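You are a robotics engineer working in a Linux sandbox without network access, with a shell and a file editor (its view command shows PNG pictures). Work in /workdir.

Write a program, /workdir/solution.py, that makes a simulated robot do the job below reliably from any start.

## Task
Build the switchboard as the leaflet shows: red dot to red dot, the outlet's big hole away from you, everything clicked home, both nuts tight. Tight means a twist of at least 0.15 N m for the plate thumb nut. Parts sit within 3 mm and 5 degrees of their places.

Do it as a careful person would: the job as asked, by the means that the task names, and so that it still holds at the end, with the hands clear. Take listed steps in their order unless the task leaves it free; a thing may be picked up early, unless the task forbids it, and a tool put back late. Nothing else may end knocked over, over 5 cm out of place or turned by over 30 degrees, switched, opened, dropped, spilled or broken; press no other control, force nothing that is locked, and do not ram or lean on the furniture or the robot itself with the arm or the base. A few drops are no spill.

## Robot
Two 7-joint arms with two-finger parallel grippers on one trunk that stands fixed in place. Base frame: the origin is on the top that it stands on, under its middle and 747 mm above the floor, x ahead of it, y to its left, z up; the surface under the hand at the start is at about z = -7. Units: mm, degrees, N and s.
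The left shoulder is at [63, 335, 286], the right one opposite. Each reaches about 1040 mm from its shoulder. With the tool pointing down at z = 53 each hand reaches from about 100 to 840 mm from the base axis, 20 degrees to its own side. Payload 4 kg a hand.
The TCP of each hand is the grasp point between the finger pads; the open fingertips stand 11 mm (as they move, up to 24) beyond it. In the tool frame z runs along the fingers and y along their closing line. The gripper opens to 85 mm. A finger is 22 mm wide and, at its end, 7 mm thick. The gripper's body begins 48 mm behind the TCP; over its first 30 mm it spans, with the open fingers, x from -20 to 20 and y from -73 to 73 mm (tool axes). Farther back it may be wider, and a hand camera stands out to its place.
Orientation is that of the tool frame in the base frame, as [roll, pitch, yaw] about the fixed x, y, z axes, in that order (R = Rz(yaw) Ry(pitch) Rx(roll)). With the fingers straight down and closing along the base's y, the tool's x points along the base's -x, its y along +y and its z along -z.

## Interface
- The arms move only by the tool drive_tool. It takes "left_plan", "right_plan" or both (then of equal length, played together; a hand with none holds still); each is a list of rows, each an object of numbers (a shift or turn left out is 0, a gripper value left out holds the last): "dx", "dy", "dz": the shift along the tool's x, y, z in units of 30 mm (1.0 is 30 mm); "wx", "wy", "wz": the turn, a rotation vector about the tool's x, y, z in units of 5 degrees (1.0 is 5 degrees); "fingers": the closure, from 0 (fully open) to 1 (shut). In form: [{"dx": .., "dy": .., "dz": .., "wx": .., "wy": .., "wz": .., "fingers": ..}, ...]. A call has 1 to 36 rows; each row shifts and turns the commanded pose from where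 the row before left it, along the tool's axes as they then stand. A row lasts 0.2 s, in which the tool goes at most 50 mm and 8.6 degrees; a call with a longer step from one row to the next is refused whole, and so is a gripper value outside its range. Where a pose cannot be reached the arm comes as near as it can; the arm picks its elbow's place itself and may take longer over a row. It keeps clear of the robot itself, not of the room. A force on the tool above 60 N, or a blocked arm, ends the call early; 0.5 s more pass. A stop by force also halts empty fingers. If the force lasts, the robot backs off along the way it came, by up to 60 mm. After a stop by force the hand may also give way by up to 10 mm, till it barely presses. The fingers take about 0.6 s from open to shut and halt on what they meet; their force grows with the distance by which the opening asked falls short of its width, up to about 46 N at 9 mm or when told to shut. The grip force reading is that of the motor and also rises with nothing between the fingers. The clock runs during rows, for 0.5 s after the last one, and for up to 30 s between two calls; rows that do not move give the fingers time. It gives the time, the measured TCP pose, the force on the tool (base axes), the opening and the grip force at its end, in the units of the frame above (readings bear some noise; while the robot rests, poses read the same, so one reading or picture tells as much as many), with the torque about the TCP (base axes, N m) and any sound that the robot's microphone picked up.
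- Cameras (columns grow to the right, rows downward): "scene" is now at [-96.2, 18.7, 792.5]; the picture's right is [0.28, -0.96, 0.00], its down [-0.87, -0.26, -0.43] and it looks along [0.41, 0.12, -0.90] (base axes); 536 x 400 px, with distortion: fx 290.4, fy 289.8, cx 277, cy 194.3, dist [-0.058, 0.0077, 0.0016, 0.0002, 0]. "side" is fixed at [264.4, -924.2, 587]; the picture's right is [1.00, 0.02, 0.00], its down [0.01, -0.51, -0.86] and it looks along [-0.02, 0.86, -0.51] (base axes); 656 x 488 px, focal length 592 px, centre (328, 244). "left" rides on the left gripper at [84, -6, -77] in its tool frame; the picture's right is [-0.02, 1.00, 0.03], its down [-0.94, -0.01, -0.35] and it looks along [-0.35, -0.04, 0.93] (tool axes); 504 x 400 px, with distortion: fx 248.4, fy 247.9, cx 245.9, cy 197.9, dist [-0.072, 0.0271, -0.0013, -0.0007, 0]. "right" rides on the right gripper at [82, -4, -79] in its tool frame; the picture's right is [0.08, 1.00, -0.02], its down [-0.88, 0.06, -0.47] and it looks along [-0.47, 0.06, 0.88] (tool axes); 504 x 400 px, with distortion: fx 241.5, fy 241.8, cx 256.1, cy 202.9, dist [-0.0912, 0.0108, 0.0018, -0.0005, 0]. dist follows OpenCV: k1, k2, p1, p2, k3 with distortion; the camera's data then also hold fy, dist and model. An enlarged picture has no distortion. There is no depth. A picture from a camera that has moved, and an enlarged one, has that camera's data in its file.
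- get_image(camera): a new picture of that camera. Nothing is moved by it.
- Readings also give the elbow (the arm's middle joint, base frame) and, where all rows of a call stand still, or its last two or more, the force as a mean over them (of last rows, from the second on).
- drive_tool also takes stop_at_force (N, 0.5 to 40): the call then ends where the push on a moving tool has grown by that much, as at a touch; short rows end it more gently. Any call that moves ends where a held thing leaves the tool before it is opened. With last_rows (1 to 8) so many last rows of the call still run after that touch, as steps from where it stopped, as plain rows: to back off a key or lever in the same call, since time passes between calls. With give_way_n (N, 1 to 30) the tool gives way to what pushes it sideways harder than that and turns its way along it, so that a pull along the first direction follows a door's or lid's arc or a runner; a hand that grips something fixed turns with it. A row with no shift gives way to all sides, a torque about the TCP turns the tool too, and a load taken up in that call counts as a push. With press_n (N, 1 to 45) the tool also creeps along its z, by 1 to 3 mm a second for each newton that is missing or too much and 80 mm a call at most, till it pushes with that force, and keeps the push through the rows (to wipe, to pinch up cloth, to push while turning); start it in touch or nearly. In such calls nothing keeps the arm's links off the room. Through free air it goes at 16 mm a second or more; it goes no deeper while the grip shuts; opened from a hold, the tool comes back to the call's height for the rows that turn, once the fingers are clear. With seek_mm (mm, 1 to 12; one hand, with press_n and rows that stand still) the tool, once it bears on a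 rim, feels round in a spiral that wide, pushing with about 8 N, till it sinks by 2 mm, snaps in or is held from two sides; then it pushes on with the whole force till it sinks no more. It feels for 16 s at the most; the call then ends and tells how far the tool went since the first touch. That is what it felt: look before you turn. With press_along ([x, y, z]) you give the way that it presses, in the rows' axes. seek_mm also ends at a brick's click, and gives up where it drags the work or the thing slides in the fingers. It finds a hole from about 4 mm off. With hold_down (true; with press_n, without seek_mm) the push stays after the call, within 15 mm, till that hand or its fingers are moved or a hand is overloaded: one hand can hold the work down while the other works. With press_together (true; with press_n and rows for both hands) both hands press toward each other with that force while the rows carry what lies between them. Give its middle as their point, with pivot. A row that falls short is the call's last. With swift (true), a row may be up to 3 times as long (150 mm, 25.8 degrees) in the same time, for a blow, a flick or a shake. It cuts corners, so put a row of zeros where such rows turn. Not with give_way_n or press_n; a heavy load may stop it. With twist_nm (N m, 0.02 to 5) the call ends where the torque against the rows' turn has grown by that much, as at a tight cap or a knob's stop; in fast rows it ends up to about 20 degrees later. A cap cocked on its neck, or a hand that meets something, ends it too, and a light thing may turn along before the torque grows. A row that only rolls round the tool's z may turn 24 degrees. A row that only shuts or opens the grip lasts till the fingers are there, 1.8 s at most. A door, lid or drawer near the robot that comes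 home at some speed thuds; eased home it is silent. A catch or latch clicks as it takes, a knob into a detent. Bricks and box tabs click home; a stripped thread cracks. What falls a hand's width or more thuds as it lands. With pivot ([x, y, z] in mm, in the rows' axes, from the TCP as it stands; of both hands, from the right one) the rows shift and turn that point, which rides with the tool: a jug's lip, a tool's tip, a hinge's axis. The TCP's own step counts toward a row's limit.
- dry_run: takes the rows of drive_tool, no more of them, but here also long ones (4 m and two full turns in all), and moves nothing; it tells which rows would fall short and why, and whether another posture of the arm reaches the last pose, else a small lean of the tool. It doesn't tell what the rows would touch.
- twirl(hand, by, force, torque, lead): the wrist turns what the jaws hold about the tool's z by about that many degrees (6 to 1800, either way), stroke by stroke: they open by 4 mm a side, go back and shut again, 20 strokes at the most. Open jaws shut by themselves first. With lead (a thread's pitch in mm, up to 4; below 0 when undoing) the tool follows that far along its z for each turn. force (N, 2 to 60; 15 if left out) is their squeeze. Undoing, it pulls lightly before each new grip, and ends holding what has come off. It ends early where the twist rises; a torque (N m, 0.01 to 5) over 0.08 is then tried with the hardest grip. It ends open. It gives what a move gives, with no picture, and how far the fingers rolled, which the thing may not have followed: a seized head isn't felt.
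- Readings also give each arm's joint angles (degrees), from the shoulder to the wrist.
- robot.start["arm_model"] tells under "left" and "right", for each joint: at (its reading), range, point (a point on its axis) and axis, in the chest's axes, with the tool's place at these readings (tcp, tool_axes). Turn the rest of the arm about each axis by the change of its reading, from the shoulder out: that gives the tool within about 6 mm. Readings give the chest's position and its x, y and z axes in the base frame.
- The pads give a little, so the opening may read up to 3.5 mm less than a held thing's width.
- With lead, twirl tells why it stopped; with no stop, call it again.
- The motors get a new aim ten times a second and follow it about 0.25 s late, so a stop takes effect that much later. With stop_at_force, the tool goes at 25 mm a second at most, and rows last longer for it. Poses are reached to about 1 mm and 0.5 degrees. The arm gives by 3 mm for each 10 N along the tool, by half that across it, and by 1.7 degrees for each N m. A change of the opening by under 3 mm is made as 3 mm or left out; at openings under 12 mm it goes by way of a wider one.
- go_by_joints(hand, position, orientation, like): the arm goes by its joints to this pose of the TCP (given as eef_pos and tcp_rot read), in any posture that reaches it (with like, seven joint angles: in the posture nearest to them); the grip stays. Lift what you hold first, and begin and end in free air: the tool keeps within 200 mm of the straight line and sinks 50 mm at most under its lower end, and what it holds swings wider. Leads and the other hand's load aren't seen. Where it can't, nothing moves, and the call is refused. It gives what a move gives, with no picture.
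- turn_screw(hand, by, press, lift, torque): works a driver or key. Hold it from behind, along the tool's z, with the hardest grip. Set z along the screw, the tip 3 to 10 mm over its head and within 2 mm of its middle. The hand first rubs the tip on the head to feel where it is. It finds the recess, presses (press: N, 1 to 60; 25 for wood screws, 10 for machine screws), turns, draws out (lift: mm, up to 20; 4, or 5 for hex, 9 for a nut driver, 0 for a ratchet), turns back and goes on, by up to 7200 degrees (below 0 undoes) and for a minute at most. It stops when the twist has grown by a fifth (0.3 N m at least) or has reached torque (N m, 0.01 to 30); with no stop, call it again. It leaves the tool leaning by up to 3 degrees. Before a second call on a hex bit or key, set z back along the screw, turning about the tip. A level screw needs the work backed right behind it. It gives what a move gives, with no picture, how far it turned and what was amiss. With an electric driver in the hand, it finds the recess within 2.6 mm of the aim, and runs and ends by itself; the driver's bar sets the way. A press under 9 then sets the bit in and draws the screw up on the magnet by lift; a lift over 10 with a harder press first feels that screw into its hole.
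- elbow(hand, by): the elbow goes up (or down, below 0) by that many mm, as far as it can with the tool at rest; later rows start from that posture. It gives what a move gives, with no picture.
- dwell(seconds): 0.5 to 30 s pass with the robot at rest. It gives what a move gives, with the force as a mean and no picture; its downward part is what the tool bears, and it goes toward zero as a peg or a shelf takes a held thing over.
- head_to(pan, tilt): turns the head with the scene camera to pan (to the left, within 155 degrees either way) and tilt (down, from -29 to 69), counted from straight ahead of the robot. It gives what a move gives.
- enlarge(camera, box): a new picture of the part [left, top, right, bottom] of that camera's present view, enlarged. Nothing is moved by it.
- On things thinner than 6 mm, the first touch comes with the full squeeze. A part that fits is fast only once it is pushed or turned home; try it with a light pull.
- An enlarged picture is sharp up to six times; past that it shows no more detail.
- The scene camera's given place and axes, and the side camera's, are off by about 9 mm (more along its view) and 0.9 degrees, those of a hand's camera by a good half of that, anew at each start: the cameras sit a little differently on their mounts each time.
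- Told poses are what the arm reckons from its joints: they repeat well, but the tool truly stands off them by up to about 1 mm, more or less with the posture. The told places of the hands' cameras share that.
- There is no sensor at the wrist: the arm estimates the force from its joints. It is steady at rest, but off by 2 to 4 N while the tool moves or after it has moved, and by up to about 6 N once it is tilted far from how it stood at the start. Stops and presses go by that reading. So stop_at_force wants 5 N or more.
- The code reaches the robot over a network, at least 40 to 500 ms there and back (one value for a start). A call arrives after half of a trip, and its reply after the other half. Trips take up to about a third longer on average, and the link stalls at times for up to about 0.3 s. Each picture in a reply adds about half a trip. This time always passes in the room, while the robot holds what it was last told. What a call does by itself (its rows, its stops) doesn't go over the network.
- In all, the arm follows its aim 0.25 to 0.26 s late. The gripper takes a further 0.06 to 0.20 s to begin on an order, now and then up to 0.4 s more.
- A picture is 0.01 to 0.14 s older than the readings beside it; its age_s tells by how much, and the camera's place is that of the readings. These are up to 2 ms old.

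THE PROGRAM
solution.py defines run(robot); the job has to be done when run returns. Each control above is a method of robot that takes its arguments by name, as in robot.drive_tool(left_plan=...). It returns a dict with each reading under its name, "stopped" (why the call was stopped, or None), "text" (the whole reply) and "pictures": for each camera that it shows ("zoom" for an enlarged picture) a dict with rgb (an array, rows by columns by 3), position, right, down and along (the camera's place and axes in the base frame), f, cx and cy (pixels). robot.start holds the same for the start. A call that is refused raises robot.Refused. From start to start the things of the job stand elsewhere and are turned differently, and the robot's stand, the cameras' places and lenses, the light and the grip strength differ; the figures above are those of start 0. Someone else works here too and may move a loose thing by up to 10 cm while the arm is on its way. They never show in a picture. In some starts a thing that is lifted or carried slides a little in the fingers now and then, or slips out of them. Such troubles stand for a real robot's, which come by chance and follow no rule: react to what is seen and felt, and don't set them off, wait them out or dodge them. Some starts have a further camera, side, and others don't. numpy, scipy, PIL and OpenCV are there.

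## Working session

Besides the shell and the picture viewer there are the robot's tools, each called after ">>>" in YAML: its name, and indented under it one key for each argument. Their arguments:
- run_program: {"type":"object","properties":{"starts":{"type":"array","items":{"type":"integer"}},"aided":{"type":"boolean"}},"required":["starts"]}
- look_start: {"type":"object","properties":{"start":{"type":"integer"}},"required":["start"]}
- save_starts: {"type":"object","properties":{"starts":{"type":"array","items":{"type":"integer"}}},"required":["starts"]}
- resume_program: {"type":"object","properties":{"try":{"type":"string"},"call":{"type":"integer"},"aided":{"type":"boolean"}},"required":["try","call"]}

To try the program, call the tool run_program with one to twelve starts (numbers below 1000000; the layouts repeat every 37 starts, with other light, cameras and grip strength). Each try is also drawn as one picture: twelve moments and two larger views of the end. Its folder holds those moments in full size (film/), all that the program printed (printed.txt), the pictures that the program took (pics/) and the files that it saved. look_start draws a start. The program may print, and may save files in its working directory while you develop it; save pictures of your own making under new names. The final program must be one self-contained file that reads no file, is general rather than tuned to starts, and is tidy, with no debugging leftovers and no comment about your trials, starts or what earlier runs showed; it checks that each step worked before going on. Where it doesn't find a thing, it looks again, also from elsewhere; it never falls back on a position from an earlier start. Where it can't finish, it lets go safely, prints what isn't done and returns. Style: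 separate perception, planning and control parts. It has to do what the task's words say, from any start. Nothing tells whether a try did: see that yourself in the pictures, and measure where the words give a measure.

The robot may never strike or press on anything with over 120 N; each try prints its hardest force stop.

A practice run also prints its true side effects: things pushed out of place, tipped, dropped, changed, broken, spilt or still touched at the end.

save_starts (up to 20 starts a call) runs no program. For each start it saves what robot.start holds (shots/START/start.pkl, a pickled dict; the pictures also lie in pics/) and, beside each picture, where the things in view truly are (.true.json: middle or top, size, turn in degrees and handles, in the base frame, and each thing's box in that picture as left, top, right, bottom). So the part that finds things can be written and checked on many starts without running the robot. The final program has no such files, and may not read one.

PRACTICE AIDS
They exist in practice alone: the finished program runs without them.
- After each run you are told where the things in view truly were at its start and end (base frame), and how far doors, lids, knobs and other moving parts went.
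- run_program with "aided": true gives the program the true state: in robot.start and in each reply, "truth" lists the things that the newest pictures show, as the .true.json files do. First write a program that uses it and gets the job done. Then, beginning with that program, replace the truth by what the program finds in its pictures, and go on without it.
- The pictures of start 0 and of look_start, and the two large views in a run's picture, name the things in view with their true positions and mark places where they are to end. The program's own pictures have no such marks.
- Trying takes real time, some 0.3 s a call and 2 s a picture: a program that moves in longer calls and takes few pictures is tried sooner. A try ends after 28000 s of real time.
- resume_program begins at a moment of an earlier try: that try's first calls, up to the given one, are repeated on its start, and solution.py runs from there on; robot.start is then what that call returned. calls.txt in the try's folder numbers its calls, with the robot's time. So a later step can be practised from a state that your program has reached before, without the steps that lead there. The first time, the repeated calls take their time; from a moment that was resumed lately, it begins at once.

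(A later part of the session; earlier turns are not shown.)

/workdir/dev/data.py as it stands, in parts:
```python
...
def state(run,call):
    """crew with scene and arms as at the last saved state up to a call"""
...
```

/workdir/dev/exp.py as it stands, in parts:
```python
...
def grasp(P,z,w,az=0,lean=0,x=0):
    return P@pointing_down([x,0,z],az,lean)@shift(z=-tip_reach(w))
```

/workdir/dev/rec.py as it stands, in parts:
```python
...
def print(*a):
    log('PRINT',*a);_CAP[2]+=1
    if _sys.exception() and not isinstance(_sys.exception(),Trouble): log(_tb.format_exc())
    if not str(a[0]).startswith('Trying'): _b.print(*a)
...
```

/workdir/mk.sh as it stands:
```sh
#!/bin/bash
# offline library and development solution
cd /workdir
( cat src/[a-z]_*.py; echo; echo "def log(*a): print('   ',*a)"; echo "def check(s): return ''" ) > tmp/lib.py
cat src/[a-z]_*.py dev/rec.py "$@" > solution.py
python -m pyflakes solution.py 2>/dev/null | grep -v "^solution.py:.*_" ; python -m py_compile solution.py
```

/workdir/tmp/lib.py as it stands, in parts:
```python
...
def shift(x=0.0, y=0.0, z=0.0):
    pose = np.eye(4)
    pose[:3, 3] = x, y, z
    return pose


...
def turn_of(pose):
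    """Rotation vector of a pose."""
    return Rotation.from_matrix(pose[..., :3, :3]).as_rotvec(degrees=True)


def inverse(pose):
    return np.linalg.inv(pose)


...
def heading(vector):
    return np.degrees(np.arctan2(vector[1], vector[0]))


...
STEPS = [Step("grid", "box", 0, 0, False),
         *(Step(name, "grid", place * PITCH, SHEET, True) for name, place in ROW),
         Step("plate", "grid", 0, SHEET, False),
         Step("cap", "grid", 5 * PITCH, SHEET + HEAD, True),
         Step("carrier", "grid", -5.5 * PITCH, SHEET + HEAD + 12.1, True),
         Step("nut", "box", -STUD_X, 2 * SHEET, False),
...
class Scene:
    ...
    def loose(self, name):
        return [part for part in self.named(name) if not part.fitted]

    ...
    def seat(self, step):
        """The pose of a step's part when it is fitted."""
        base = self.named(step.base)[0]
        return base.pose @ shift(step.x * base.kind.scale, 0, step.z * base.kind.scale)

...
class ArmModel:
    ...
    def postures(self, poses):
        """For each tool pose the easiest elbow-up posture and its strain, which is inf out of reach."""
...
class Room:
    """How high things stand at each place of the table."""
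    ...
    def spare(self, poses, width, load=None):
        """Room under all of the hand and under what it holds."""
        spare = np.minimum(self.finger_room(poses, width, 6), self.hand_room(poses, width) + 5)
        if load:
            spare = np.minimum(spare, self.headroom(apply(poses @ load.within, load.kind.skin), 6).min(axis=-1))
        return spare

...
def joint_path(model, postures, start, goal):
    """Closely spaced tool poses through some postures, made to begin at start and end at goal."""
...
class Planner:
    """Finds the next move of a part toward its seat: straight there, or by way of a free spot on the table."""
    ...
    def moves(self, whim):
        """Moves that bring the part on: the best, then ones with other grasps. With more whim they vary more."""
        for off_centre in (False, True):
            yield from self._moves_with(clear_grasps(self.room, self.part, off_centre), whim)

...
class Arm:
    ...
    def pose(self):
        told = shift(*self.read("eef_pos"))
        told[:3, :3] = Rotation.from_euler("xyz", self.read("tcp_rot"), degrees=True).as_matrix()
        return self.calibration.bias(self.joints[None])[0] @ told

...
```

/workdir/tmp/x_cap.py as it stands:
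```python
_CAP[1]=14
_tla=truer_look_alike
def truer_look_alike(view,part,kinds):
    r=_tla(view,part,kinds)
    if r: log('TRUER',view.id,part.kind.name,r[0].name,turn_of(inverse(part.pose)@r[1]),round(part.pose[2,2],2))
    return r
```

```bash
cd /workdir/dev && cat > t82.py <<'E'
from data import *
for run,call,name in[('054_start21',2152,'plate'),('055_start21',1798,'grid'),('055_start21',1885,'grid'),('057_start21',1294,'plate')]:
    c=state(run,call);sc=c.scene;p=sc.loose(name)[0];seat=sc.seat([s for s in STEPS if s.name==name][0])
    m=next(Planner(c,p,seat).moves(0),None)
    a=m.arm;a.aim=shift(z=10)@m.grasp.pose;a.joints=a.model.postures(a.aim[None])[0][0];a.load=m.grasp;a.width=m.grasp.width;sc.parts.remove(p)
    goal=shift(z=0 if m.relay else 45)@m.place@inverse(m.grasp.within);room=Room(sc)
    print(run,call,a.name,p.middle,round(heading(p.pose[:3,0])),'turn',turn_of(goal@inverse(a.aim)),'spare raised',room.spare(shift(z=60)@a.aim,a.width,a.load))
    P,S=a.model.postures(np.array([goal,shift(*goal[:3,3]-a.aim[:3,3])@a.aim]))
    for vias in([],[P[1]]):
        poses=joint_path(a.model,[a.joints,*vias,P[0]],a.aim,goal);print('  ',(poses[:,2,3]-room.spare(poses,a.width,a.load))[::len(poses)//22].astype(int),(poses[:,2,3]-room.spare(poses,a.width)).max())
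E
export OMP_NUM_THREADS=1; python t82.py
```

```text
054_start21 2152 right [166.2  128.76  -0.2 ] -78 turn [  0.51   5.36 -13.32] spare raised -269.833346260757
   [356  28  28  28  18  18  19  19  57  57  58  58  71  72  72  73  74  77  82  82  83  83  84  84  84  84  84  84  85  81  81  81  80] 78.6073857015572
   [356  28  28  28  28  56  57  70  70  71  71  80  80  80  81  81  82  83  83  83  84  84  80  85  85  86  86  87  87  86  86  86  86  81  81  80] 77.02666994257602
055_start21 1798 right [145.45 236.03   6.35] -83 turn [ 75.29 -61.86  67.28] spare raised -266.1817631280878
   [356  40  52  85 108 116 117 122 128 143 157 181 207 223 219 217 189 169 145 135 124 113  97  79] 73.3127881440495
   [356  47  76  75  29  25  27  25  28  35  52  78 108 139 167 188 211 224 231 235 203 162 112  61] 78.38382585256892
055_start21 1885 right [140.95 229.95   6.89] -87 turn [ 45.4   48.03 -83.94] spare raised -242.4823979371763
   [351  52  47  55  59  53  56  56  89 107 112  90  90  90  90  89  89  89  88  88  87  86  85  85  84  83] 339.9067022808694
   [351  62  96  97  74  72  70  54  53  72 104 106 136 146 133 144 171 201 171 160 145 127 108  88] 339.9067022808694
057_start21 1294 right [164.68 310.19  -6.72] -141 turn [ 0.25  0.13 49.79] spare raised -270.513782234316
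   [352  27  27  27  27  27  26  28  63  63  68  80  80  82  82  82  81  82  83  83  83  83  89  88  88  82] 80.59909415735481
   [352  28  28  23  56  64  78  82  82  82  82  82  82  81  82  82  81  82  82  82  82  88  88  82] 80.87256615689049
```

```bash
cd /workdir && ./mk.sh tmp/x_cap.py && grep -c _BLOB solution.py; cp -r src tmp/src_058
```

```text
0
```

>>> run_program:
  starts: [60,97,57,59,61,62]
  aided: true

```text
start 60: the program ran to its end; ended at 2284 s after 1077 calls; force stops 0; side effects: none; picture: runs/058_start60/film.png
truly, at the start (base frame, mm): module grid middle [212.0, 99.0, 9.0], turned -31.0 degrees; face plate middle [594.0, -188.0, 7.0], turned -34.0 degrees; fuse module middle [53.0, 82.0, 6.0], turned 27.0 degrees; indicator module middle [262.0, 156.0, 6.0], turned -94.0 degrees; outlet module middle [492.0, -370.0, 10.0], turned 45.0 degrees; switch module middle [-36.0, 101.0, 6.0], turned -49.0 degrees; switch module middle [615.0, -362.0, 6.0], turned -78.0 degrees; switch module middle [-44.0, 276.0, 6.0], turned -154.0 degrees; switch module middle [458.0, -453.0, 6.0], turned -60.0 degrees; switch module middle [362.0, 94.0, 6.0], turned -171.0 degrees; bell push module middle [-74.0, -161.0, 6.0], turned -93.0 degrees; fan regulator module middle [46.0, -129.0, 15.0], turned -51.0 degrees; fuse carrier middle [744.0, -393.0, 2.0], turned 128.0 degrees; regulator cap middle [522.0, -302.0, 3.0], turned -152.0 degrees; plate thumb nut middle [321.0, -343.0, 3.0], turned 98.0 degrees; plate thumb nut middle [426.0, -374.0, 3.0], turned -122.0 degrees
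truly, at the end (base frame, mm): module grid middle [296.0, -131.0, 44.0], turned -39.0 degrees; face plate middle [296.0, -131.0, 52.0], turned -39.0 degrees; fuse module middle [198.0, -51.0, 49.0], turned -39.0 degrees; indicator module middle [216.0, -66.0, 49.0], turned -39.0 degrees; outlet module middle [243.0, -88.0, 47.0], turned -39.0 degrees; switch module middle [323.0, -153.0, 49.0], turned -39.0 degrees; switch module middle [305.0, -138.0, 49.0], turned -39.0 degrees; switch module middle [340.0, -167.0, 49.0], turned -40.0 degrees; switch module middle [287.0, -124.0, 49.0], turned -39.0 degrees; switch module middle [269.0, -109.0, 49.0], turned -39.0 degrees; bell push module middle [358.0, -182.0, 49.0], turned -39.0 degrees; fan regulator module middle [385.0, -204.0, 52.0], turned -39.0 degrees; fuse carrier middle [198.0, -51.0, 72.0], turned 141.0 degrees; regulator cap middle [385.0, -204.0, 70.0], turned -123.0 degrees; plate thumb nut middle [168.0, -28.0, 64.0], turned 106.0 degrees; plate thumb nut middle [423.0, -235.0, 64.0], turned 120.0 degrees
The switchboard is built.

start 97: the program ran to its end; ended at 2584 s after 1020 calls; force stops 0; side effects: none; picture: runs/058_start97/film.png
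truly, at the start (base frame, mm): module grid middle [212.0, 99.0, 9.0], turned -31.0 degrees; face plate middle [594.0, -188.0, 7.0], turned -34.0 degrees; fuse module middle [53.0, 82.0, 6.0], turned 27.0 degrees; indicator module middle [262.0, 156.0, 6.0], turned -94.0 degrees; outlet module middle [492.0, -370.0, 10.0], turned 45.0 degrees; switch module middle [-36.0, 101.0, 6.0], turned -49.0 degrees; switch module middle [615.0, -362.0, 6.0], turned -78.0 degrees; switch module middle [-44.0, 276.0, 6.0], turned -154.0 degrees; switch module middle [458.0, -453.0, 6.0], turned -60.0 degrees; switch module middle [362.0, 94.0, 6.0], turned -171.0 degrees; bell push module middle [-74.0, -161.0, 6.0], turned -93.0 degrees; fan regulator module middle [46.0, -129.0, 15.0], turned -51.0 degrees; fuse carrier middle [744.0, -393.0, 2.0], turned 128.0 degrees; regulator cap middle [522.0, -302.0, 3.0], turned -152.0 degrees; plate thumb nut middle [321.0, -343.0, 3.0], turned 98.0 degrees; plate thumb nut middle [426.0, -374.0, 3.0], turned -122.0 degrees
truly, at the end (base frame, mm): module grid middle [296.0, -131.0, 44.0], turned -39.0 degrees; face plate middle [296.0, -131.0, 52.0], turned -39.0 degrees; fuse module middle [198.0, -51.0, 49.0], turned -39.0 degrees; indicator module middle [216.0, -66.0, 49.0], turned -39.0 degrees; outlet module middle [243.0, -87.0, 47.0], turned -39.0 degrees; switch module middle [323.0, -153.0, 49.0], turned -39.0 degrees; switch module middle [305.0, -138.0, 49.0], turned -39.0 degrees; switch module middle [341.0, -167.0, 49.0], turned -39.0 degrees; switch module middle [287.0, -124.0, 49.0], turned -39.0 degrees; switch module middle [269.0, -109.0, 49.0], turned -38.0 degrees; bell push module middle [359.0, -182.0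, 49.0], turned -39.0 degrees; fan regulator module middle [385.0, -204.0, 52.0], turned -39.0 degrees; fuse carrier middle [198.0, -51.0, 72.0], turned 141.0 degrees; regulator cap middle [385.0, -204.0, 70.0], turned -121.0 degrees; plate thumb nut middle [168.0, -28.0, 64.0], turned 58.0 degrees; plate thumb nut middle [423.0, -235.0, 64.0], turned 104.0 degrees
The switchboard is built.

start 57: the program ran to its end; ended at 2097 s after 955 calls; force stops 0; side effects: none; picture: runs/058_start57/film.png
truly, at the start (base frame, mm): module grid middle [437.0, 380.0, 11.0], turned 80.0 degrees; face plate middle [381.0, -95.0, 13.0], turned -100.0 degrees; fuse module middle [402.0, -367.0, 10.0], turned -66.0 degrees; indicator module middle [262.0, -326.0, 10.0], turned 74.0 degrees; outlet module middle [110.0, 2.0, 14.0], turned 62.0 degrees; switch module middle [355.0, 405.0, 10.0], turned -170.0 degrees; switch module middle [159.0, 548.0, 10.0], turned -153.0 degrees; switch module middle [294.0, 457.0, 10.0], turned -54.0 degrees; switch module middle [479.0, -5.0, 10.0], turned 158.0 degrees; switch module middle [176.0, 301.0, 10.0], turned 138.0 degrees; bell push module middle [173.0, 401.0, 10.0], turned -41.0 degrees; fan regulator module middle [122.0, 120.0, 19.0], turned -18.0 degrees; fuse carrier middle [255.0, -185.0, 6.0], turned 60.0 degrees; regulator cap middle [196.0, -191.0, 7.0], turned -44.0 degrees; plate thumb nut middle [27.0, -167.0, 7.0], turned 142.0 degrees; plate thumb nut middle [272.0, 572.0, 7.0], turned 160.0 degrees
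truly, at the end (base frame, mm): module grid middle [268.0, 116.0, 49.0], turned -94.0 degrees; face plate middle [268.0, 116.0, 57.0], turned -94.0 degrees; fuse module middle [278.0, 246.0, 55.0], turned -94.0 degrees; indicator module middle [276.0, 222.0, 54.0], turned 86.0 degrees; outlet module middle [273.0, 187.0, 52.0], turned -94.0 degrees; switch module middle [271.0, 151.0, 55.0], turned -94.0 degrees; switch module middle [265.0, 56.0, 55.0], turned -94.0 degrees; switch module middle [270.0, 128.0, 55.0], turned -94.0 degrees; switch module middle [266.0, 80.0, 55.0], turned -93.0 degrees; switch module middle [268.0, 104.0, 55.0], turned -94.0 degrees; bell push module middle [263.0, 33.0, 55.0], turned -94.0 degrees; fan regulator module middle [260.0, -3.0, 58.0], turned -94.0 degrees; fuse carrier middle [278.0, 246.0, 79.0], turned -94.0 degrees; regulator cap middle [260.0, -3.0, 76.0], turned 12.0 degrees; plate thumb nut middle [256.0, -54.0, 70.0], turned 92.0 degrees; plate thumb nut middle [280.0, 285.0, 70.0], turned -127.0 degrees
The switchboard is built.

start 59: the program ran to its end; ended at 2712 s after 1085 calls; force stops 0; side effects: none; picture: runs/058_start59/film.png
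truly, at the start (base frame, mm): module grid middle [442.0, 175.0, 11.0], turned -97.0 degrees; face plate middle [369.0, -377.0, 11.0], turned -94.0 degrees; fuse module middle [312.0, 419.0, 8.0], turned 165.0 degrees; indicator module middle [263.0, -496.0, 8.0], turned 169.0 degrees; outlet module middle [248.0, -273.0, 12.0], turned 171.0 degrees; switch module middle [139.0, -370.0, 8.0], turned -43.0 degrees; switch module middle [220.0, 324.0, 8.0], turned 48.0 degrees; switch module middle [378.0, -51.0, 8.0], turned -113.0 degrees; switch module middle [369.0, 352.0, 8.0], turned -23.0 degrees; switch module middle [252.0, -399.0, 8.0], turned -114.0 degrees; bell push module middle [154.0, -269.0, 8.0], turned -89.0 degrees; fan regulator module middle [73.0, 115.0, 17.0], turned -19.0 degrees; fuse carrier middle [208.0, 3.0, 4.0], turned 76.0 degrees; regulator cap middle [514.0, 77.0, 5.0], turned -11.0 degrees; plate thumb nut middle [319.0, 225.0, 5.0], turned -175.0 degrees; plate thumb nut middle [202.0, -77.0, 5.0], turned 57.0 degrees
truly, at the end (base frame, mm): module grid middle [279.0, -26.0, 45.0], turned -96.0 degrees; face plate middle [279.0, -26.0, 52.0], turned 84.0 degrees; fuse module middle [293.0, 95.0, 50.0], turned -96.0 degrees; indicator module middle [290.0, 73.0, 49.0], turned -97.0 degrees; outlet module middle [287.0, 40.0, 48.0], turned -96.0 degrees; switch module middle [273.0, -81.0, 50.0], turned -96.0 degrees; switch module middle [281.0, -15.0, 50.0], turned -96.0 degrees; switch module middle [283.0, 7.0, 50.0], turned -96.0 degrees; switch module middle [276.0, -59.0, 50.0], turned -96.0 degrees; switch module middle [278.0, -37.0, 50.0], turned -97.0 degrees; bell push module middle [271.0, -103.0, 50.0], turned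 -97.0 degrees; fan regulator module middle [267.0, -137.0, 53.0], turned -96.0 degrees; fuse carrier middle [293.0, 95.0, 72.0], turned 84.0 degrees; regulator cap middle [267.0, -137.0, 70.0], turned 12.0 degrees; plate thumb nut middle [296.0, 133.0, 64.0], turned 22.0 degrees; plate thumb nut middle [261.0, -183.0, 64.0], turned 3.0 degrees
The switchboard is built.

start 61: the program ran to its end; ended at 2146 s after 1010 calls; force stops 1, the hardest at 182 N; side effects: none; picture: runs/058_start61/film.png
truly, at the start (base frame, mm): module grid middle [463.0, 13.0, 7.0], turned -110.0 degrees; face plate middle [552.0, 425.0, 3.0], turned -99.0 degrees; fuse module middle [88.0, 145.0, 5.0], turned 27.0 degrees; indicator module middle [235.0, 358.0, 5.0], turned -99.0 degrees; outlet module middle [442.0, 375.0, 9.0], turned -20.0 degrees; switch module middle [460.0, 670.0, 5.0], turned -134.0 degrees; switch module middle [405.0, 790.0, 5.0], turned -70.0 degrees; switch module middle [277.0, -167.0, 5.0], turned -172.0 degrees; switch module middle [349.0, -41.0, 5.0], turned -123.0 degrees; switch module middle [447.0, 229.0, 5.0], turned -114.0 degrees; bell push module middle [394.0, 519.0, 5.0], turned -163.0 degrees; fan regulator module middle [83.0, -34.0, 14.0], turned -94.0 degrees; fuse carrier middle [216.0, -37.0, 1.0], turned -139.0 degrees; regulator cap middle [167.0, 206.0, 2.0], turned 170.0 degrees; plate thumb nut middle [202.0, -85.0, 2.0], turned 148.0 degrees; plate thumb nut middle [411.0, 570.0, 2.0], turned -14.0 degrees
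truly, at the end (base frame, mm): module grid middle [328.0, 223.0, 45.0], turned -95.0 degrees; face plate middle [328.0, 223.0, 54.0], turned -95.0 degrees; fuse module middle [341.0, 357.0, 51.0], turned 85.0 degrees; indicator module middle [339.0, 333.0, 52.0], turned -95.0 degrees; outlet module middle [335.0, 296.0, 49.0], turned -95.0 degrees; switch module middle [325.0, 187.0, 51.0], turned -96.0 degrees; switch module middle [323.0, 163.0, 51.0], turned -95.0 degrees; switch module middle [327.0, 211.0, 51.0], turned -95.0 degrees; switch module middle [330.0, 236.0, 51.0], turned -95.0 degrees; switch module middle [332.0, 260.0, 52.0], turned -95.0 degrees; bell push module middle [320.0, 138.0, 51.0], turned -96.0 degrees; fan regulator module middle [317.0, 102.0, 54.0], turned -95.0 degrees; fuse carrier middle [341.0, 357.0, 76.0], turned 84.0 degrees; regulator cap middle [317.0, 102.0, 73.0], turned -152.0 degrees; plate thumb nut middle [312.0, 50.0, 66.0], turned 169.0 degrees; plate thumb nut middle [344.0, 398.0, 66.0], turned -33.0 degrees
The switchboard is built.

start 62: the program ran to its end; ended at 2485 s after 1037 calls; force stops 0; side effects: none; picture: runs/058_start62/film.png
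truly, at the start (base frame, mm): module grid middle [463.0, 240.0, 7.0], turned -74.0 degrees; face plate middle [432.0, -159.0, 7.0], turned -96.0 degrees; fuse module middle [73.0, -193.0, 5.0], turned -78.0 degrees; indicator module middle [316.0, -276.0, 5.0], turned 132.0 degrees; outlet module middle [284.0, 322.0, 8.0], turned -10.0 degrees; switch module middle [522.0, -40.0, 5.0], turned -124.0 degrees; switch module middle [363.0, 311.0, 5.0], turned -15.0 degrees; switch module middle [170.0, 378.0, 5.0], turned -123.0 degrees; switch module middle [218.0, 195.0, 5.0], turned -15.0 degrees; switch module middle [247.0, -255.0, 5.0], turned 62.0 degrees; bell push module middle [212.0, 0.0, 5.0], turned -66.0 degrees; fan regulator module middle [211.0, -375.0, 14.0], turned -164.0 degrees; fuse carrier middle [348.0, -398.0, 0.0], turned -43.0 degrees; regulator cap middle [129.0, 14.0, 1.0], turned -71.0 degrees; plate thumb nut middle [321.0, 416.0, 1.0], turned -168.0 degrees; plate thumb nut middle [232.0, 69.0, 1.0], turned 70.0 degrees
truly, at the end (base frame, mm): module grid middle [308.0, 36.0, 45.0], turned -89.0 degrees; face plate middle [308.0, 37.0, 53.0], turned -90.0 degrees; fuse module middle [307.0, 170.0, 50.0], turned -89.0 degrees; indicator module middle [307.0, 146.0, 49.0], turned 90.0 degrees; outlet module middle [307.0, 109.0, 48.0], turned -89.0 degrees; switch module middle [308.0, 0.0, 50.0], turned -89.0 degrees; switch module middle [308.0, 48.0, 51.0], turned -90.0 degrees; switch module middle [309.0, -24.0, 50.0], turned -90.0 degrees; switch module middle [308.0, 73.0, 50.0], turned -89.0 degrees; switch module middle [308.0, 24.0, 50.0], turned -89.0 degrees; bell push module middle [309.0, -49.0, 50.0], turned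 -90.0 degrees; fan regulator module middle [309.0, -85.0, 53.0], turned -90.0 degrees; fuse carrier middle [307.0, 170.0, 75.0], turned -89.0 degrees; regulator cap middle [309.0, -85.0, 72.0], turned -55.0 degrees; plate thumb nut middle [310.0, -137.0, 65.0], turned 7.0 degrees; plate thumb nut middle [306.0, 210.0, 65.0], turned -16.0 degrees
The switchboard is built.
```

```bash
cd /workdir; ls runs | tail -12; grep -n -i -E "hardest|force stop|stopped" runs/058_start61/out.txt | head -40; ls runs/058_start61 | head -20
```

```text
052_start23
053_start21
054_start21
055_start21
056_start21
057_start21
058_start57
058_start59
058_start60
058_start61
058_start62
058_start97
205:[651 c356]   .. stopped in row 14 (right hand): the force on the tool changed by as much as was asked; the commanded pose now lies on the row's line, as far along as the tool got
222:[705 c381]   .. stopped in row 13 (left hand): the force on the tool changed by as much as was asked; the commanded pose now lies on the row's line, as far along as the tool got
237:[738 c399]   .. stopped in row 15 (left hand): the force on the tool changed by as much as was asked; the commanded pose now lies on the row's line, as far along as the tool got
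252:[762 c417]   .. stopped in row 9 (left hand): the force on the tool changed by as much as was asked; the commanded pose now lies on the row's line, as far along as the tool got
274:[800 c442]   .. stopped in row 15 (left hand): the force on the tool changed by as much as was asked; the commanded pose now lies on the row's line, as far along as the tool got
306:[875 c483]   .. stopped in row 9 (right hand): the force on the tool changed by as much as was asked; the commanded pose now lies on the row's line, as far along as the tool got
308:[876 c484]   .. stopped in row 1 (right hand): the force on the tool passed its limit at 182 N (the readings are from after the stop); the commanded pose is now the measured one
369:[979 c536]   .. stopped in row 10 (right hand): the force on the tool changed by as much as was asked; the commanded pose now lies on the row's line, as far along as the tool got
384:[1012 c554]   .. stopped in row 15 (right hand): the force on the tool changed by as much as was asked; the commanded pose now lies on the row's line, as far along as the tool got
401:[1040 c574]   .. stopped in row 9 (right hand): the force on the tool changed by as much as was asked; the commanded pose now lies on the row's line, as far along as the tool got
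444:[1116 c623]   .. stopped in row 13 (right hand): the force on the tool changed by as much as was asked; the commanded pose now lies on the row's line, as far along as the tool got
462:[1150 c644]   .. stopped in row 9 (right hand): the force on the tool changed by as much as was asked; the commanded pose now lies on the row's line, as far along as the tool got
480:[1199 c667]   .. stopped in row 14 (left hand): the force on the tool changed by as much as was asked; the commanded pose now lies on the row's line, as far along as the tool got
496:[1227 c686]   .. stopped in row 9 (left hand): the force on the tool changed by as much as was asked; the commanded pose now lies on the row's line, as far along as the tool got
526:[1291 c723]   .. stopped in row 7 (left hand): the force on the tool changed by as much as was asked; the commanded pose now lies on the row's line, as far along as the tool got
556:[1354 c760]   .. stopped in row 8 (left hand): the force on the tool changed by as much as was asked; the commanded pose now lies on the row's line, as far along as the tool got
573:[1388 c780]   .. stopped in row 15 (left hand): the force on the tool changed by as much as was asked; the commanded pose now lies on the row's line, as far along as the tool got
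606:[1448 c820]   .. stopped in row 8 (left hand): the force on the tool changed by as much as was asked; the commanded pose now lies on the row's line, as far along as the tool got
609:[1458 c823]   .. the left tool went since the first touch: [0.7, 0.7, -14.9] stopped in row 7 (left hand): it sank and bears again, or is held from two sides; the commanded pose is now the measured one
650:[1560 c883]   .. stopped in row 15 (right hand): the force on the tool changed by as much as was asked; the commanded pose now lies on the row's line, as far along as the tool got
662:[1590 c899]   .. stopped in row 15 (right hand): the force on the tool changed by as much as was asked; the commanded pose now lies on the row's line, as far along as the tool got
682:[1648 c927]   .. stopped in row 5 (left hand): the force on the tool changed by as much as was asked; the commanded pose now lies on the row's line, as far along as the tool got
702:[1681 c950]   .. stopped in row 7 (left hand): the force on the tool changed by as much as was asked; the commanded pose now lies on the row's line, as far along as the tool got
712:[1865 c959]   .. fingers rolled: 361.0 strokes: 5 stopped: the twist at the wrist rose to the torque asked for
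714:[1876 c960]   .. fingers rolled: 1.0 strokes: 2 stopped: the twist at the wrist rose to the torque asked for
716:[1887 c962]   .. fingers rolled: 2.0 strokes: 2 stopped: the twist at the wrist rose to the torque asked for
736:[1920 c986]   .. stopped in row 8 (left hand): the force on the tool changed by as much as was asked; the commanded pose now lies on the row's line, as far along as the tool got
745:[2093 c994]   .. fingers rolled: 324.0 strokes: 4 stopped: the twist at the wrist rose to the torque asked for
747:[2105 c995]   .. fingers rolled: 2.0 strokes: 2 stopped: the twist at the wrist rose to the torque asked for
749:[2116 c997]   .. fingers rolled: 0.0 strokes: 2 stopped: the twist at the wrist rose to the torque asked for
calls.txt
cov.txt
film
film.png
maps.npz
out.txt
pics
printed.txt
s0276.pkl
s0323.pkl
s0342.pkl
s0358.pkl
s0385.pkl
s0401.pkl
s0423.pkl
s0446.pkl
s0461.pkl
s0514.pkl
s0540.pkl
s0556.pkl
```

```bash
cd /workdir; cat src/p_arm.py; cat dev/r.sh dev/last.sh; ls; ls src
```

```text
# =============================================================================
# Control
# =============================================================================

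class Link:
    """The robot, its latest readings, and a count of the snaps that it has heard."""

    def __init__(self, robot):
        self.robot, self.reading, self.snaps = robot, dict(robot.start), 0

    def call(self, control, **arguments):
        try:
            reply = getattr(self.robot, control)(**arguments)
        except self.robot.Refused as refusal:
            raise Trouble(f"{control} was refused: {refusal}") from None
        self.reading.update(reply)
        self.snaps += any(sound in str(reply.get("heard")) for sound in ("snap", "click"))
        return reply


def rows_between(poses):
    """The rows of drive_tool that lead through these poses."""
    rows = []
    for before, after in zip(poses, poses[1:]):
        step = inverse(before) @ after
        values = np.append(step[:3, 3] / 30, turn_of(step) / 5)
        rows.append(dict(zip(("dx", "dy", "dz", "wx", "wy", "wz"), values.tolist())))
    return rows


class Arm:
    """One arm with its gripper and camera. `aim` is the pose that it was last told, `load` its grasp."""

    MOST_ROWS = 36

    def __init__(self, link, name, wall):
        self.link, self.name = link, name
        self.side = 1 if name == "left" else -1
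        self.model = ArmModel(link.reading["arm_model"][name], shift(*link.reading["chest position"]), wall)
        self.parking = min(widest_bearing(self), 90)
        self.calibration = Calibration(self.model)
        self.lens = View(link.call("get_image", camera=name)["pictures"][name])
        self.lens.pose = inverse(self.pose) @ self.lens.told
        self.palette = None
        self.aim = self.pose
        self.load = None

    def read(self, what):
        return np.array(self.link.reading[f"{self.name}_{what}"], float)

    @property
    def pose(self):
        told = shift(*self.read("eef_pos"))
        told[:3, :3] = Rotation.from_euler("xyz", self.read("tcp_rot"), degrees=True).as_matrix()
        return self.calibration.bias(self.joints[None])[0] @ told

    @property
    def joints(self):
        return self.read("joint angles")

    @property
    def width(self):
        return float(self.read("width"))

    @property
    def held(self):
        """The part in the hand, where it is now."""
        return Part(self.load.kind, self.pose @ self.load.within)

    def photograph(self, point=None, span=None):
        """An undistorted view: all that the camera sees, or span mm about a point."""
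        size = self.lens.size
        middle = half = size / 2
        if point is not None:
            local = apply(self.lens.pose @ inverse(self.pose @ self.lens.pose @ self.calibration.mount), point)
            half = half * np.clip(span * self.lens.focal[0] / self.lens.depth(local) / size[1], 1 / 6, 1)
            middle = np.clip(self.lens.project(local), half, size - half)
        box = np.rint([*(middle - half), *(middle + half)]).astype(int).tolist()
        picture = self.link.call("enlarge", camera=self.name, box=box)["pictures"]["zoom"]
        view = View(picture, self.joints, self.palette)
        self.calibration.correct([view])
        view.cover(self.pose, finger_shape(round(self.width), 1.0 if self.load else 3.0))
        if self.palette:
            view.cover(np.eye(4), TRUNK + SHOULDERS)
        return view

    def drive(self, rows, **options):
        """Plays rows, and tells why they were stopped, if they were."""
        stopped = self.link.call("drive_tool", **{f"{self.name}_plan": rows}, **options)["stopped"]
        if stopped:
            self.aim = self.pose
        if self.load and not self.load.agrees_with(self.width):
            self.aim = self.pose
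            raise Trouble(f"the {self.load.kind.name} slipped in the {self.name} hand")
        return stopped

    def can_follow(self, poses):
        stride = len(poses) // (self.MOST_ROWS - 8) + 1
        rows = rows_between([self.aim, *poses[:-7:stride], *poses[-7:]])
        try:
            reply = self.link.call("dry_run", **{f"{self.name}_plan": rows})
        except Trouble:
            return False
        return f"{self.name} hand would fall short" not in reply

    def move(self, *poses, step=45.0):
        """Goes through the poses in free air, at most step mm in a row, and no farther once it is off its way."""
        path = subdivide([self.aim, *poses], step, 8.3)
        rows = rows_between(path + path[-1:])
        for first in range(0, len(rows), self.MOST_ROWS):
            if np.any(np.greater(gap(self.pose, path[first]), (20, 6))):
                break
            stopped = self.drive(rows[first:first + self.MOST_ROWS])
            if stopped:
                raise Trouble(f"the {self.name} arm stopped: {stopped}")
        self.arrive(path[-1])

    def arrive(self, goal):
        distance, angle = gap(self.pose, goal)
        self.aim = goal if distance < 4 and angle < 1.2 else self.pose
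        if distance > 12 or angle > 4:
            raise Trouble(f"the {self.name} hand ended {distance:.0f} mm and {angle:.0f} degrees short")

    def trim(self, goal, angle=0.5):
        """Goes to a pose nearby, and makes up for what it misses it by."""
        for _ in range(4):
            self.aim = blend(self.aim, self.pose, 0.6)
            self.move(goal, step=10)
            if np.all(np.less(gap(self.pose, goal), (0.9, angle))):
                break

    def travel(self, goal, room, then=()):
        """Goes to a pose, clear of the room, if it can go on from there through the poses `then`."""
        self.raise_elbow()
        self.step_aside(room)
        for way in routes(self, room, goal):
            if self.can_follow([*way, *then]):
                self.move(*way)
                self.unwind(room)
                return True
        return False

    def step_aside(self, room):
        """Rises and moves away from anything tall that the hand has come too near to."""
        raised = shift(z=60) @ self.aim
        if room.spare(raised, self.width, self.load) < 0:
            poses = np.array([shift(*reach * turn(z=bearing)[:3, 0]) @ raised
                              for reach in (15, 30, 60) for bearing in range(0, 360, 30)])
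            for pose in poses[(room.spare(poses, self.width, self.load) > 12)][:5]:
                if self.can_follow([raised, pose]):
                    self.move(raised, pose, step=20)
                    break

    def raise_elbow(self):
        """Takes out the sag that the elbow gathers on the arm's ways."""
        (posture,), (strain,) = self.model.postures(self.aim[None])
        sag = self.model.elbow_height(posture) - self.model.elbow_height(self.joints)
        if strain < np.inf and sag > 30:
            with contextlib.suppress(Trouble):
                self.link.call("elbow", hand=self.name, by=float(sag))

    def unwind(self, room):
        """Takes out the twist that the upper arm gathers on its ways, if there is room to."""
        self.raise_elbow()
        (posture,), (strain,) = self.model.postures(self.aim[None])
        if strain < np.inf and not self.load and abs(posture[2] - self.joints[2]) > 30:
            sway = joint_path(self.model, [self.joints, posture], self.aim, self.aim)
            if room.spare(sway, self.width).min() > 15 and norm(sway[:, :3, 3] - self.aim[:3, 3]).max() < 60:
                with contextlib.suppress(Trouble):
                    self.take_posture(self.aim)

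    def feel(self, goal, step=1.5, force=6.0):
        """Goes toward a pose till it meets something, and tells whether it did."""
        start = self.aim
        path = subdivide([start, goal], max(step, gap(start, goal)[0] / (self.MOST_ROWS - 2)), 2.0)
        if not self.drive(rows_between(path + path[-1:]), stop_at_force=force):
            self.arrive(goal)
            return False
        way = goal[:3, 3] - start[:3, 3]
        self.aim = blend(start, goal, way @ (self.pose[:3, 3] - start[:3, 3]) / (way @ way))
        return True

    def press(self, force, goal=None, **options):
        """Presses straight down, for a moment or on the way to a goal, and eases off again."""
        down, still = (-UP @ self.aim[:3, :3]).tolist(), [{"dx": 0.0}] * 7
        rows = still if goal is None else rows_between(subdivide([self.aim, goal], 2.0, 2.0))
        self.drive(rows, press_n=force, press_along=down, **options)
        self.drive(still, press_n=4, press_along=down)
        self.aim = self.pose

    def rise(self, height, step=15.0):
        self.move(shift(z=height) @ self.aim, step=step)

    def set_fingers(self, width):
        """A stop by force halts the fingers, so they are then told again."""
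        for _ in range(3):
            if not self.drive([{"fingers": float(np.clip(1 - width / 85, 0, 1))}, {"dx": 0.0}]):
                break

    def screw(self, angle, torque):
        """Screws on what lies between the fingers. Tells how far they rolled, and why they stopped, if they did."""
        reply = self.link.call("twirl", hand=self.name, by=angle, force=20, torque=torque, lead=LEAD)
        self.aim = self.pose
        return abs(float(reply.get("fingers rolled", 0))), reply["stopped"]

    def swing(self, start, end):
        """Goes round the column from one bearing to another, high over the table."""
        bearings = np.linspace(start, end, int(abs(end - start) / 6.5) + 2)
        self.move(*(sweep_pose(self, bearing) for bearing in bearings[1:]))

    def take_posture(self, pose):
        """Goes by the joints to the easiest posture at a pose."""
        angles = Rotation.from_matrix(pose[:3, :3]).as_euler("xyz", degrees=True)
        self.link.call("go_by_joints", hand=self.name, position=pose[:3, 3].tolist(),
                       orientation=angles.tolist(), like=self.model.postures(pose[None])[0][0].tolist())
        self.arrive(pose)
#!/bin/bash
# r.sh RUN from to [width] [exclude]: log lines of a range of calls
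awk -v a=$2 -v b=$3 '{c=$2;gsub(/[^0-9]/,"",c); if(c+0>=a && c+0<=b) print}' /workdir/runs/$1/out.txt | grep -v "changed by as much\|${5:- mv \| posture \| odd \| still }" | sed 's/array//g;s/\[ */[/g;s/  */ /g' | cut -c1-${4:-140}
#!/bin/bash
# last.sh RUN [lines]: events since the last accepted part
n=$(grep -n ACCEPT /workdir/runs/$1/out.txt | tail -1 | cut -d: -f1); tail -n +${n:-1} /workdir/runs/$1/out.txt | grep -E "${3:-ACCEPT|DROP|dropped|PRINT|note|move |dragged}" | sed 's/array//g;s/\[ */[/g;s/  */ /g;s/PRINT Trying again://' | cut -c1-125 | head -${2:-14}
__pycache__
dev
final.sh
mk.sh
pics
runs
shots
solution.py
src
start0
tmp
a_head.py
b_solid.py
c_view.py
d_calib.py
e_fit.py
f_survey.py
g_recognise.py
h_scene.py
k_kin.py
l_room.py
n_plan.py
p_arm.py
q_look.py
r_handle.py
s_job.py
```

```bash
cd /workdir; sed -n 275,365p runs/058_start61/out.txt | cut -c1-230; sed -n 478,490p runs/058_start61/calls.txt | cut -c1-400
```

```text
[800 c442] felt [0.2 0.5 1.1] [-1.1 -0.6  0.6] [-0.1 -0.1  0.2]
[802 c443]   .. heard: snap
[804 c444] pressed 22 [ 0.5  0.3 -0.3]
[804 c444] ACCEPT outlet
[806 c446]  mv left rise 1 [335.4 294.  128.2] err [-0.1  0.1 -1.5] 0.00 [ -1  14 -10 131   4  35 -96]
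[806 c446] ADVANCE switch [446.8 228.1   5.2] rss 266 cpu 83
[806 c446] move switch left 11.8 [564.  -94.   10.5] lean 28 w 42 62 togo 0.0
[811 c448]  mv left travel 9 [453.5 240.7  73.6] err [ 0.7  0.3 -1.4] 0.19 [-22  44 -25 103  -9  48 -56]
[812 c450] confirm [-0.2  0.8  0. ] [0.  0.  0.3] m 0.67 s 0.99 T [-0.4 -0.1  0.2] tilt 90
[814 c451]  mv left trim 1 [452.2 240.8  47.6] err [-0.3 -0.4 -0.4] 0.21 [-21  47 -24 103  -9  45 -55]
[818 c453] grip 0.0 [ 0.4  0.5 -1. ] [-0.1 -0.3 -0.5] 42.6
[820 c455]  mv left rise 1 [452.  240.9  44.5] err [-0.3 -0.4 -0.5] 0.25 [-21  47 -24 104  -9  45 -55]
[825 c457]  mv left travel 22 [ 551.9 -103.5   44.6] err [-1.3 -0.4 -0. ] 0.19 [  70   79   16   46   42   79 -121]
[827 c458]  mv left trim 1 [ 553.  -103.4   34.2] err [-0.2 -0.3 -0.4] 0.39 [  70   79   16   46   43   78 -122]
[830 c459] laid [ 0.2 -1.1  0.8] [-1.1 -3.7  3.6]
[833 c461]  mv left rise 1 [ 552.5 -103.1   77. ] err [-0.8 -0.   0.4] 0.45 [  71   75   17   48   43   79 -120]
[833 c461] ADVANCE switch [564.  -94.   11.7] rss 266 cpu 86
[842 c464]  mv left travel 37 [ 62.4 711.1 327.5] err [ 2.4  1.1 -2.5] 0.31 [-58  11  39  92  -7  79 -81]
[844 c465]  posture left [-84   9   6  91  -1  79 -88] err [ 0.3 -0.2 -0. ]
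[844 c465] move switch right 3.1 final lean 0 w 42 62 togo 0.0
[852 c467]  mv right travel 34 [565.3 -98.9  87.6] err [ 3.2 -3.3 -3.2] 0.65 [  1  54 -45  78  40  63 -13]
[855 c470] confirm [-0.3 -1.1  0. ] [-0.   0.1 -0.6] m 0.78 s 0.99 T [-0.3 -0.1  0.7] tilt 0
[856 c471]  mv right trim 1 [561.7 -96.7  63.5] err [-0.2 -0.  -0.2] 0.18 [20 47 -7 81  7 51  9]
[860 c473] grip 0.0 [-0.2 -0.1  0.1] [-1.  -0.6  2.8] 43.0
[863 c475]  mv right rise 1 [562.2 -96.7  61.7] err [ 0.3 -0.1  1. ] 0.18 [20 47 -7 81  7 51  9]
[868 c477]  mv right travel 23 [331.5 257.9 117.8] err [ 0.2 -0.7  2.3] 0.12 [ 59  56 -16  51  14  72  12]
[868 c478] load [0.1 0.  0.1] [-0.  -0.4  0. ] m 0.06 s 0.95 T [-0.2 -0.7  0.6] tilt 0
[868 c479] align grid [ 1.   0.9 -0.1] -0.21 0.94 338
[872 c481]  mv right trim 1 [332.7 257.1  95.6] err [ 0.6 -0.2  1.1] 0.14 [ 58  57 -16  54  14  69  12]
[872 c482]  mv right trim 1 [331.8 257.   94.7] err [-0.3 -0.3  0.2] 0.14 [ 58  57 -16  54  14  68  12]
[872 c482] trimmed [-0.3 -0.3 19.8] [ 0.1 -0.   0.1]
[875 c483]   .. stopped in row 9 (right hand): the force on the tool changed by as much as was asked; the commanded pose now lies on the row's line, as far along as the tool got
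[875 c483] felt [-0.6 -0.1 11.6] [-0.2 -0.6  2.4] [ 0.1 -0.1  0. ]
[876 c484]   .. stopped in row 1 (right hand): the force on the tool passed its limit at 182 N (the readings are from after the stop); the commanded pose is now the measured one
[876 c484] PRINT Trying again: the switch slipped in the right hand.
[878 c485]  mv right rise 1 [331.4 257.8 107. ] err [ -1.4  -3.3 -10.7] 0.67 [ 58  57 -16  53  14  70  12]
[889 c488]  mv right travel 43 [  60.3 -709.1  329.4] err [ 0.3  0.9 -0.6] 0.20 [-44  13  57  92 -10  80 -76]
[892 c489]  posture right [-87   9   3  91   0  78 -88] err [-1.3  0.2 -0.7]
[897 c491]  mv left travel 22 [400.1 212.6 284.1] err [1.8 1.3 1.4] 0.27 [ -13   23  -28   88   -6   86 -158]
[901 c494]  mv left travel 12 [469.4 459.7 174.8] err [0.9 1.5 0.4] 0.25 [ -33   45  -15   73   -2   89 -150]
[906 c497]  mv left travel 12 [402.1 213.3 308.6] err [1.8 1.3 0.6] 0.39 [ -13   22  -29   85   -6   89 -159]
[909 c500]  mv left travel 12 [473.1 469.7 183.2] err [1.1 1.8 0.6] 0.16 [ -34   45  -15   70   -2   91 -149]
[915 c503]  mv left travel 22 [488.3 133.  214.9] err [1.3 1.7 0.9] 0.22 [  7  48 -44  65  29  98 -87]
[917 c505] still nut 0.78
[917 c505] still bell push 0.57
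[917 c505] still cap 0.64
[917 c505] still regulator 0.76
[917 c505] still carrier 0.8
[917 c505] still switch 0.6
[917 c505] still nut 0.6
[917 c505] still switch 0.48
[917 c505] odd [313.2 262.4  49.5] 0.54
[917 c505] odd [349.  -39.   17.3] 0.49
[917 c505] odd [ 276.2 -159.    16.9] 0.44
[917 c505] odd [494.  457.8   4.9] 0.37
[917 c505] odd [391.1 513.3  15.4] 0.35
[917 c505] odd [501.2 527.   -6.1] 0.34
[917 c505] odd [ 403.7 -154.2   -6.1] 0.28
[917 c505] odd [ 292.9 -199.5   -6.1] 0.27
[917 c505] odd [-35.1  72.3  -6.1] 0.26
[917 c505] odd [321.6 336.8  64. ] 0.25
[917 c505] odd [485.2 367.7   4.9] 0.23
[917 c505] odd [209.9 -92.8  -6.1] 0.23
[917 c505] odd [382.5  77.2  -6.1] 0.22
[917 c505] odd [469.3 136.8  -6.1] 0.2
[917 c505] odd [400.7 279.2  -6.1] 0.19
[917 c505] odd [393.2 194.4  -6.1] 0.19
[917 c505] odd [258.7  28.3   5.8] 0.18
[917 c505] odd [361.9 357.8  64. ] 0.18
[917 c505] odd [617.1  83.7  -1.2] 0.17
[917 c505] odd [649.  -41.1  -6.1] 0.17
[917 c505] odd [444.3 -47.1  -6.1] 0.16
[917 c505] odd [485.  581.5   4.9] 0.16
[917 c505] odd [451.    8.6  -6.1] 0.16
[917 c505] odd [615.4 334.1   2.2] 0.16
[922 c507]  mv left travel 12 [350.3 214.6 252.3] err [1.  1.5 0.6] 0.39 [  24   18    9   98   -5   82 -110]
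[925 c510]  mv left travel 14 [375.6  76.8 234.5] err [2.2 1.5 1.2] 0.19 [ 39  33  -7  79   9  89 -75]
[933 c513]  mv left travel 12 [487.8 300.6 190. ] err [ 1.4  1.7 -0.1] 0.31 [  2  41   6  74 -10  91 -73]
[933 c514] note switch [327.5 261.   59.5] 25 m 0.34 s 0.92 T [-0.5  0.   0.5] tilt 25
[933 c514] ADVANCE switch [327.5 261.   59.5] rss 266 cpu 101
[945 c516]  mv left travel 22 [ 60.6 710.4 330.5] err [0.6 0.4 0.5] 0.27 [-53  11  45  92  -8  79 -80]
[947 c517]  posture left [-85   9   5  91   0  78 -89] err [-0.6 -0.1 -0.1]
[947 c517] move switch right 16.5 final lean 27 w 42 62 togo 0.0
[958 c520]  mv right travel 43 [294.  257.6 132.7] err [ 0.9 -1.1 -1.1] 0.38 [ 55  54 -49  79  71  68 -34]
[961 c523] confirm [0.3 0.2 0. ] [-0.   0.  -0.2] m 0.39 s 1.00 T [-0.2  0.2  0.5] tilt 25
[963 c524]  mv right trim 1 [305.2 257.2 108.6] err [ 0.5 -0.7 -0.7] 0.27 [ 77  46  -1  81  36  43 -15]
[964 c525]  mv right trim 1 [305.3 257.9 109.9] err [0.6 0.  0.6] 0.45 [ 77  46  -1  81  35  43 -15]
[968 c527] grip 0.0 [ 0.5 -0.5  0.7] [-2.8  0.1  0.9] 42.8
[970 c529]  mv right rise 1 [316.8 256.3 109.2] err [ 0.4 -0.5  0.3] 0.45 [ 76  46  -1  81  35  42 -14]
[973 c531]  mv right travel 8 [332.4 253.2 118.2] err [ 0.2 -0.3 -0.4] 0.12 [ 52  49 -21  70  15  51  11]
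[973 c532] load [-0.2  0.  -0.1] [-0.   0.2  0. ] m 0.02 s 0.99 T [-0.4 -0.7  0. ] tilt 1
478 868.2 s enlarge
479 868.4 s enlarge
480 870.6 s drive_tool
481 871.5 s drive_tool
482 872.5 s drive_tool
483 874.9 s drive_tool
484 876.5 s drive_tool
485 877.5 s drive_tool
486 877.7 s dry_run
487 886.2 s drive_tool
488 889.1 s drive_tool
489 892.2 s go_by_joints
490 892.2 s dry_run
```

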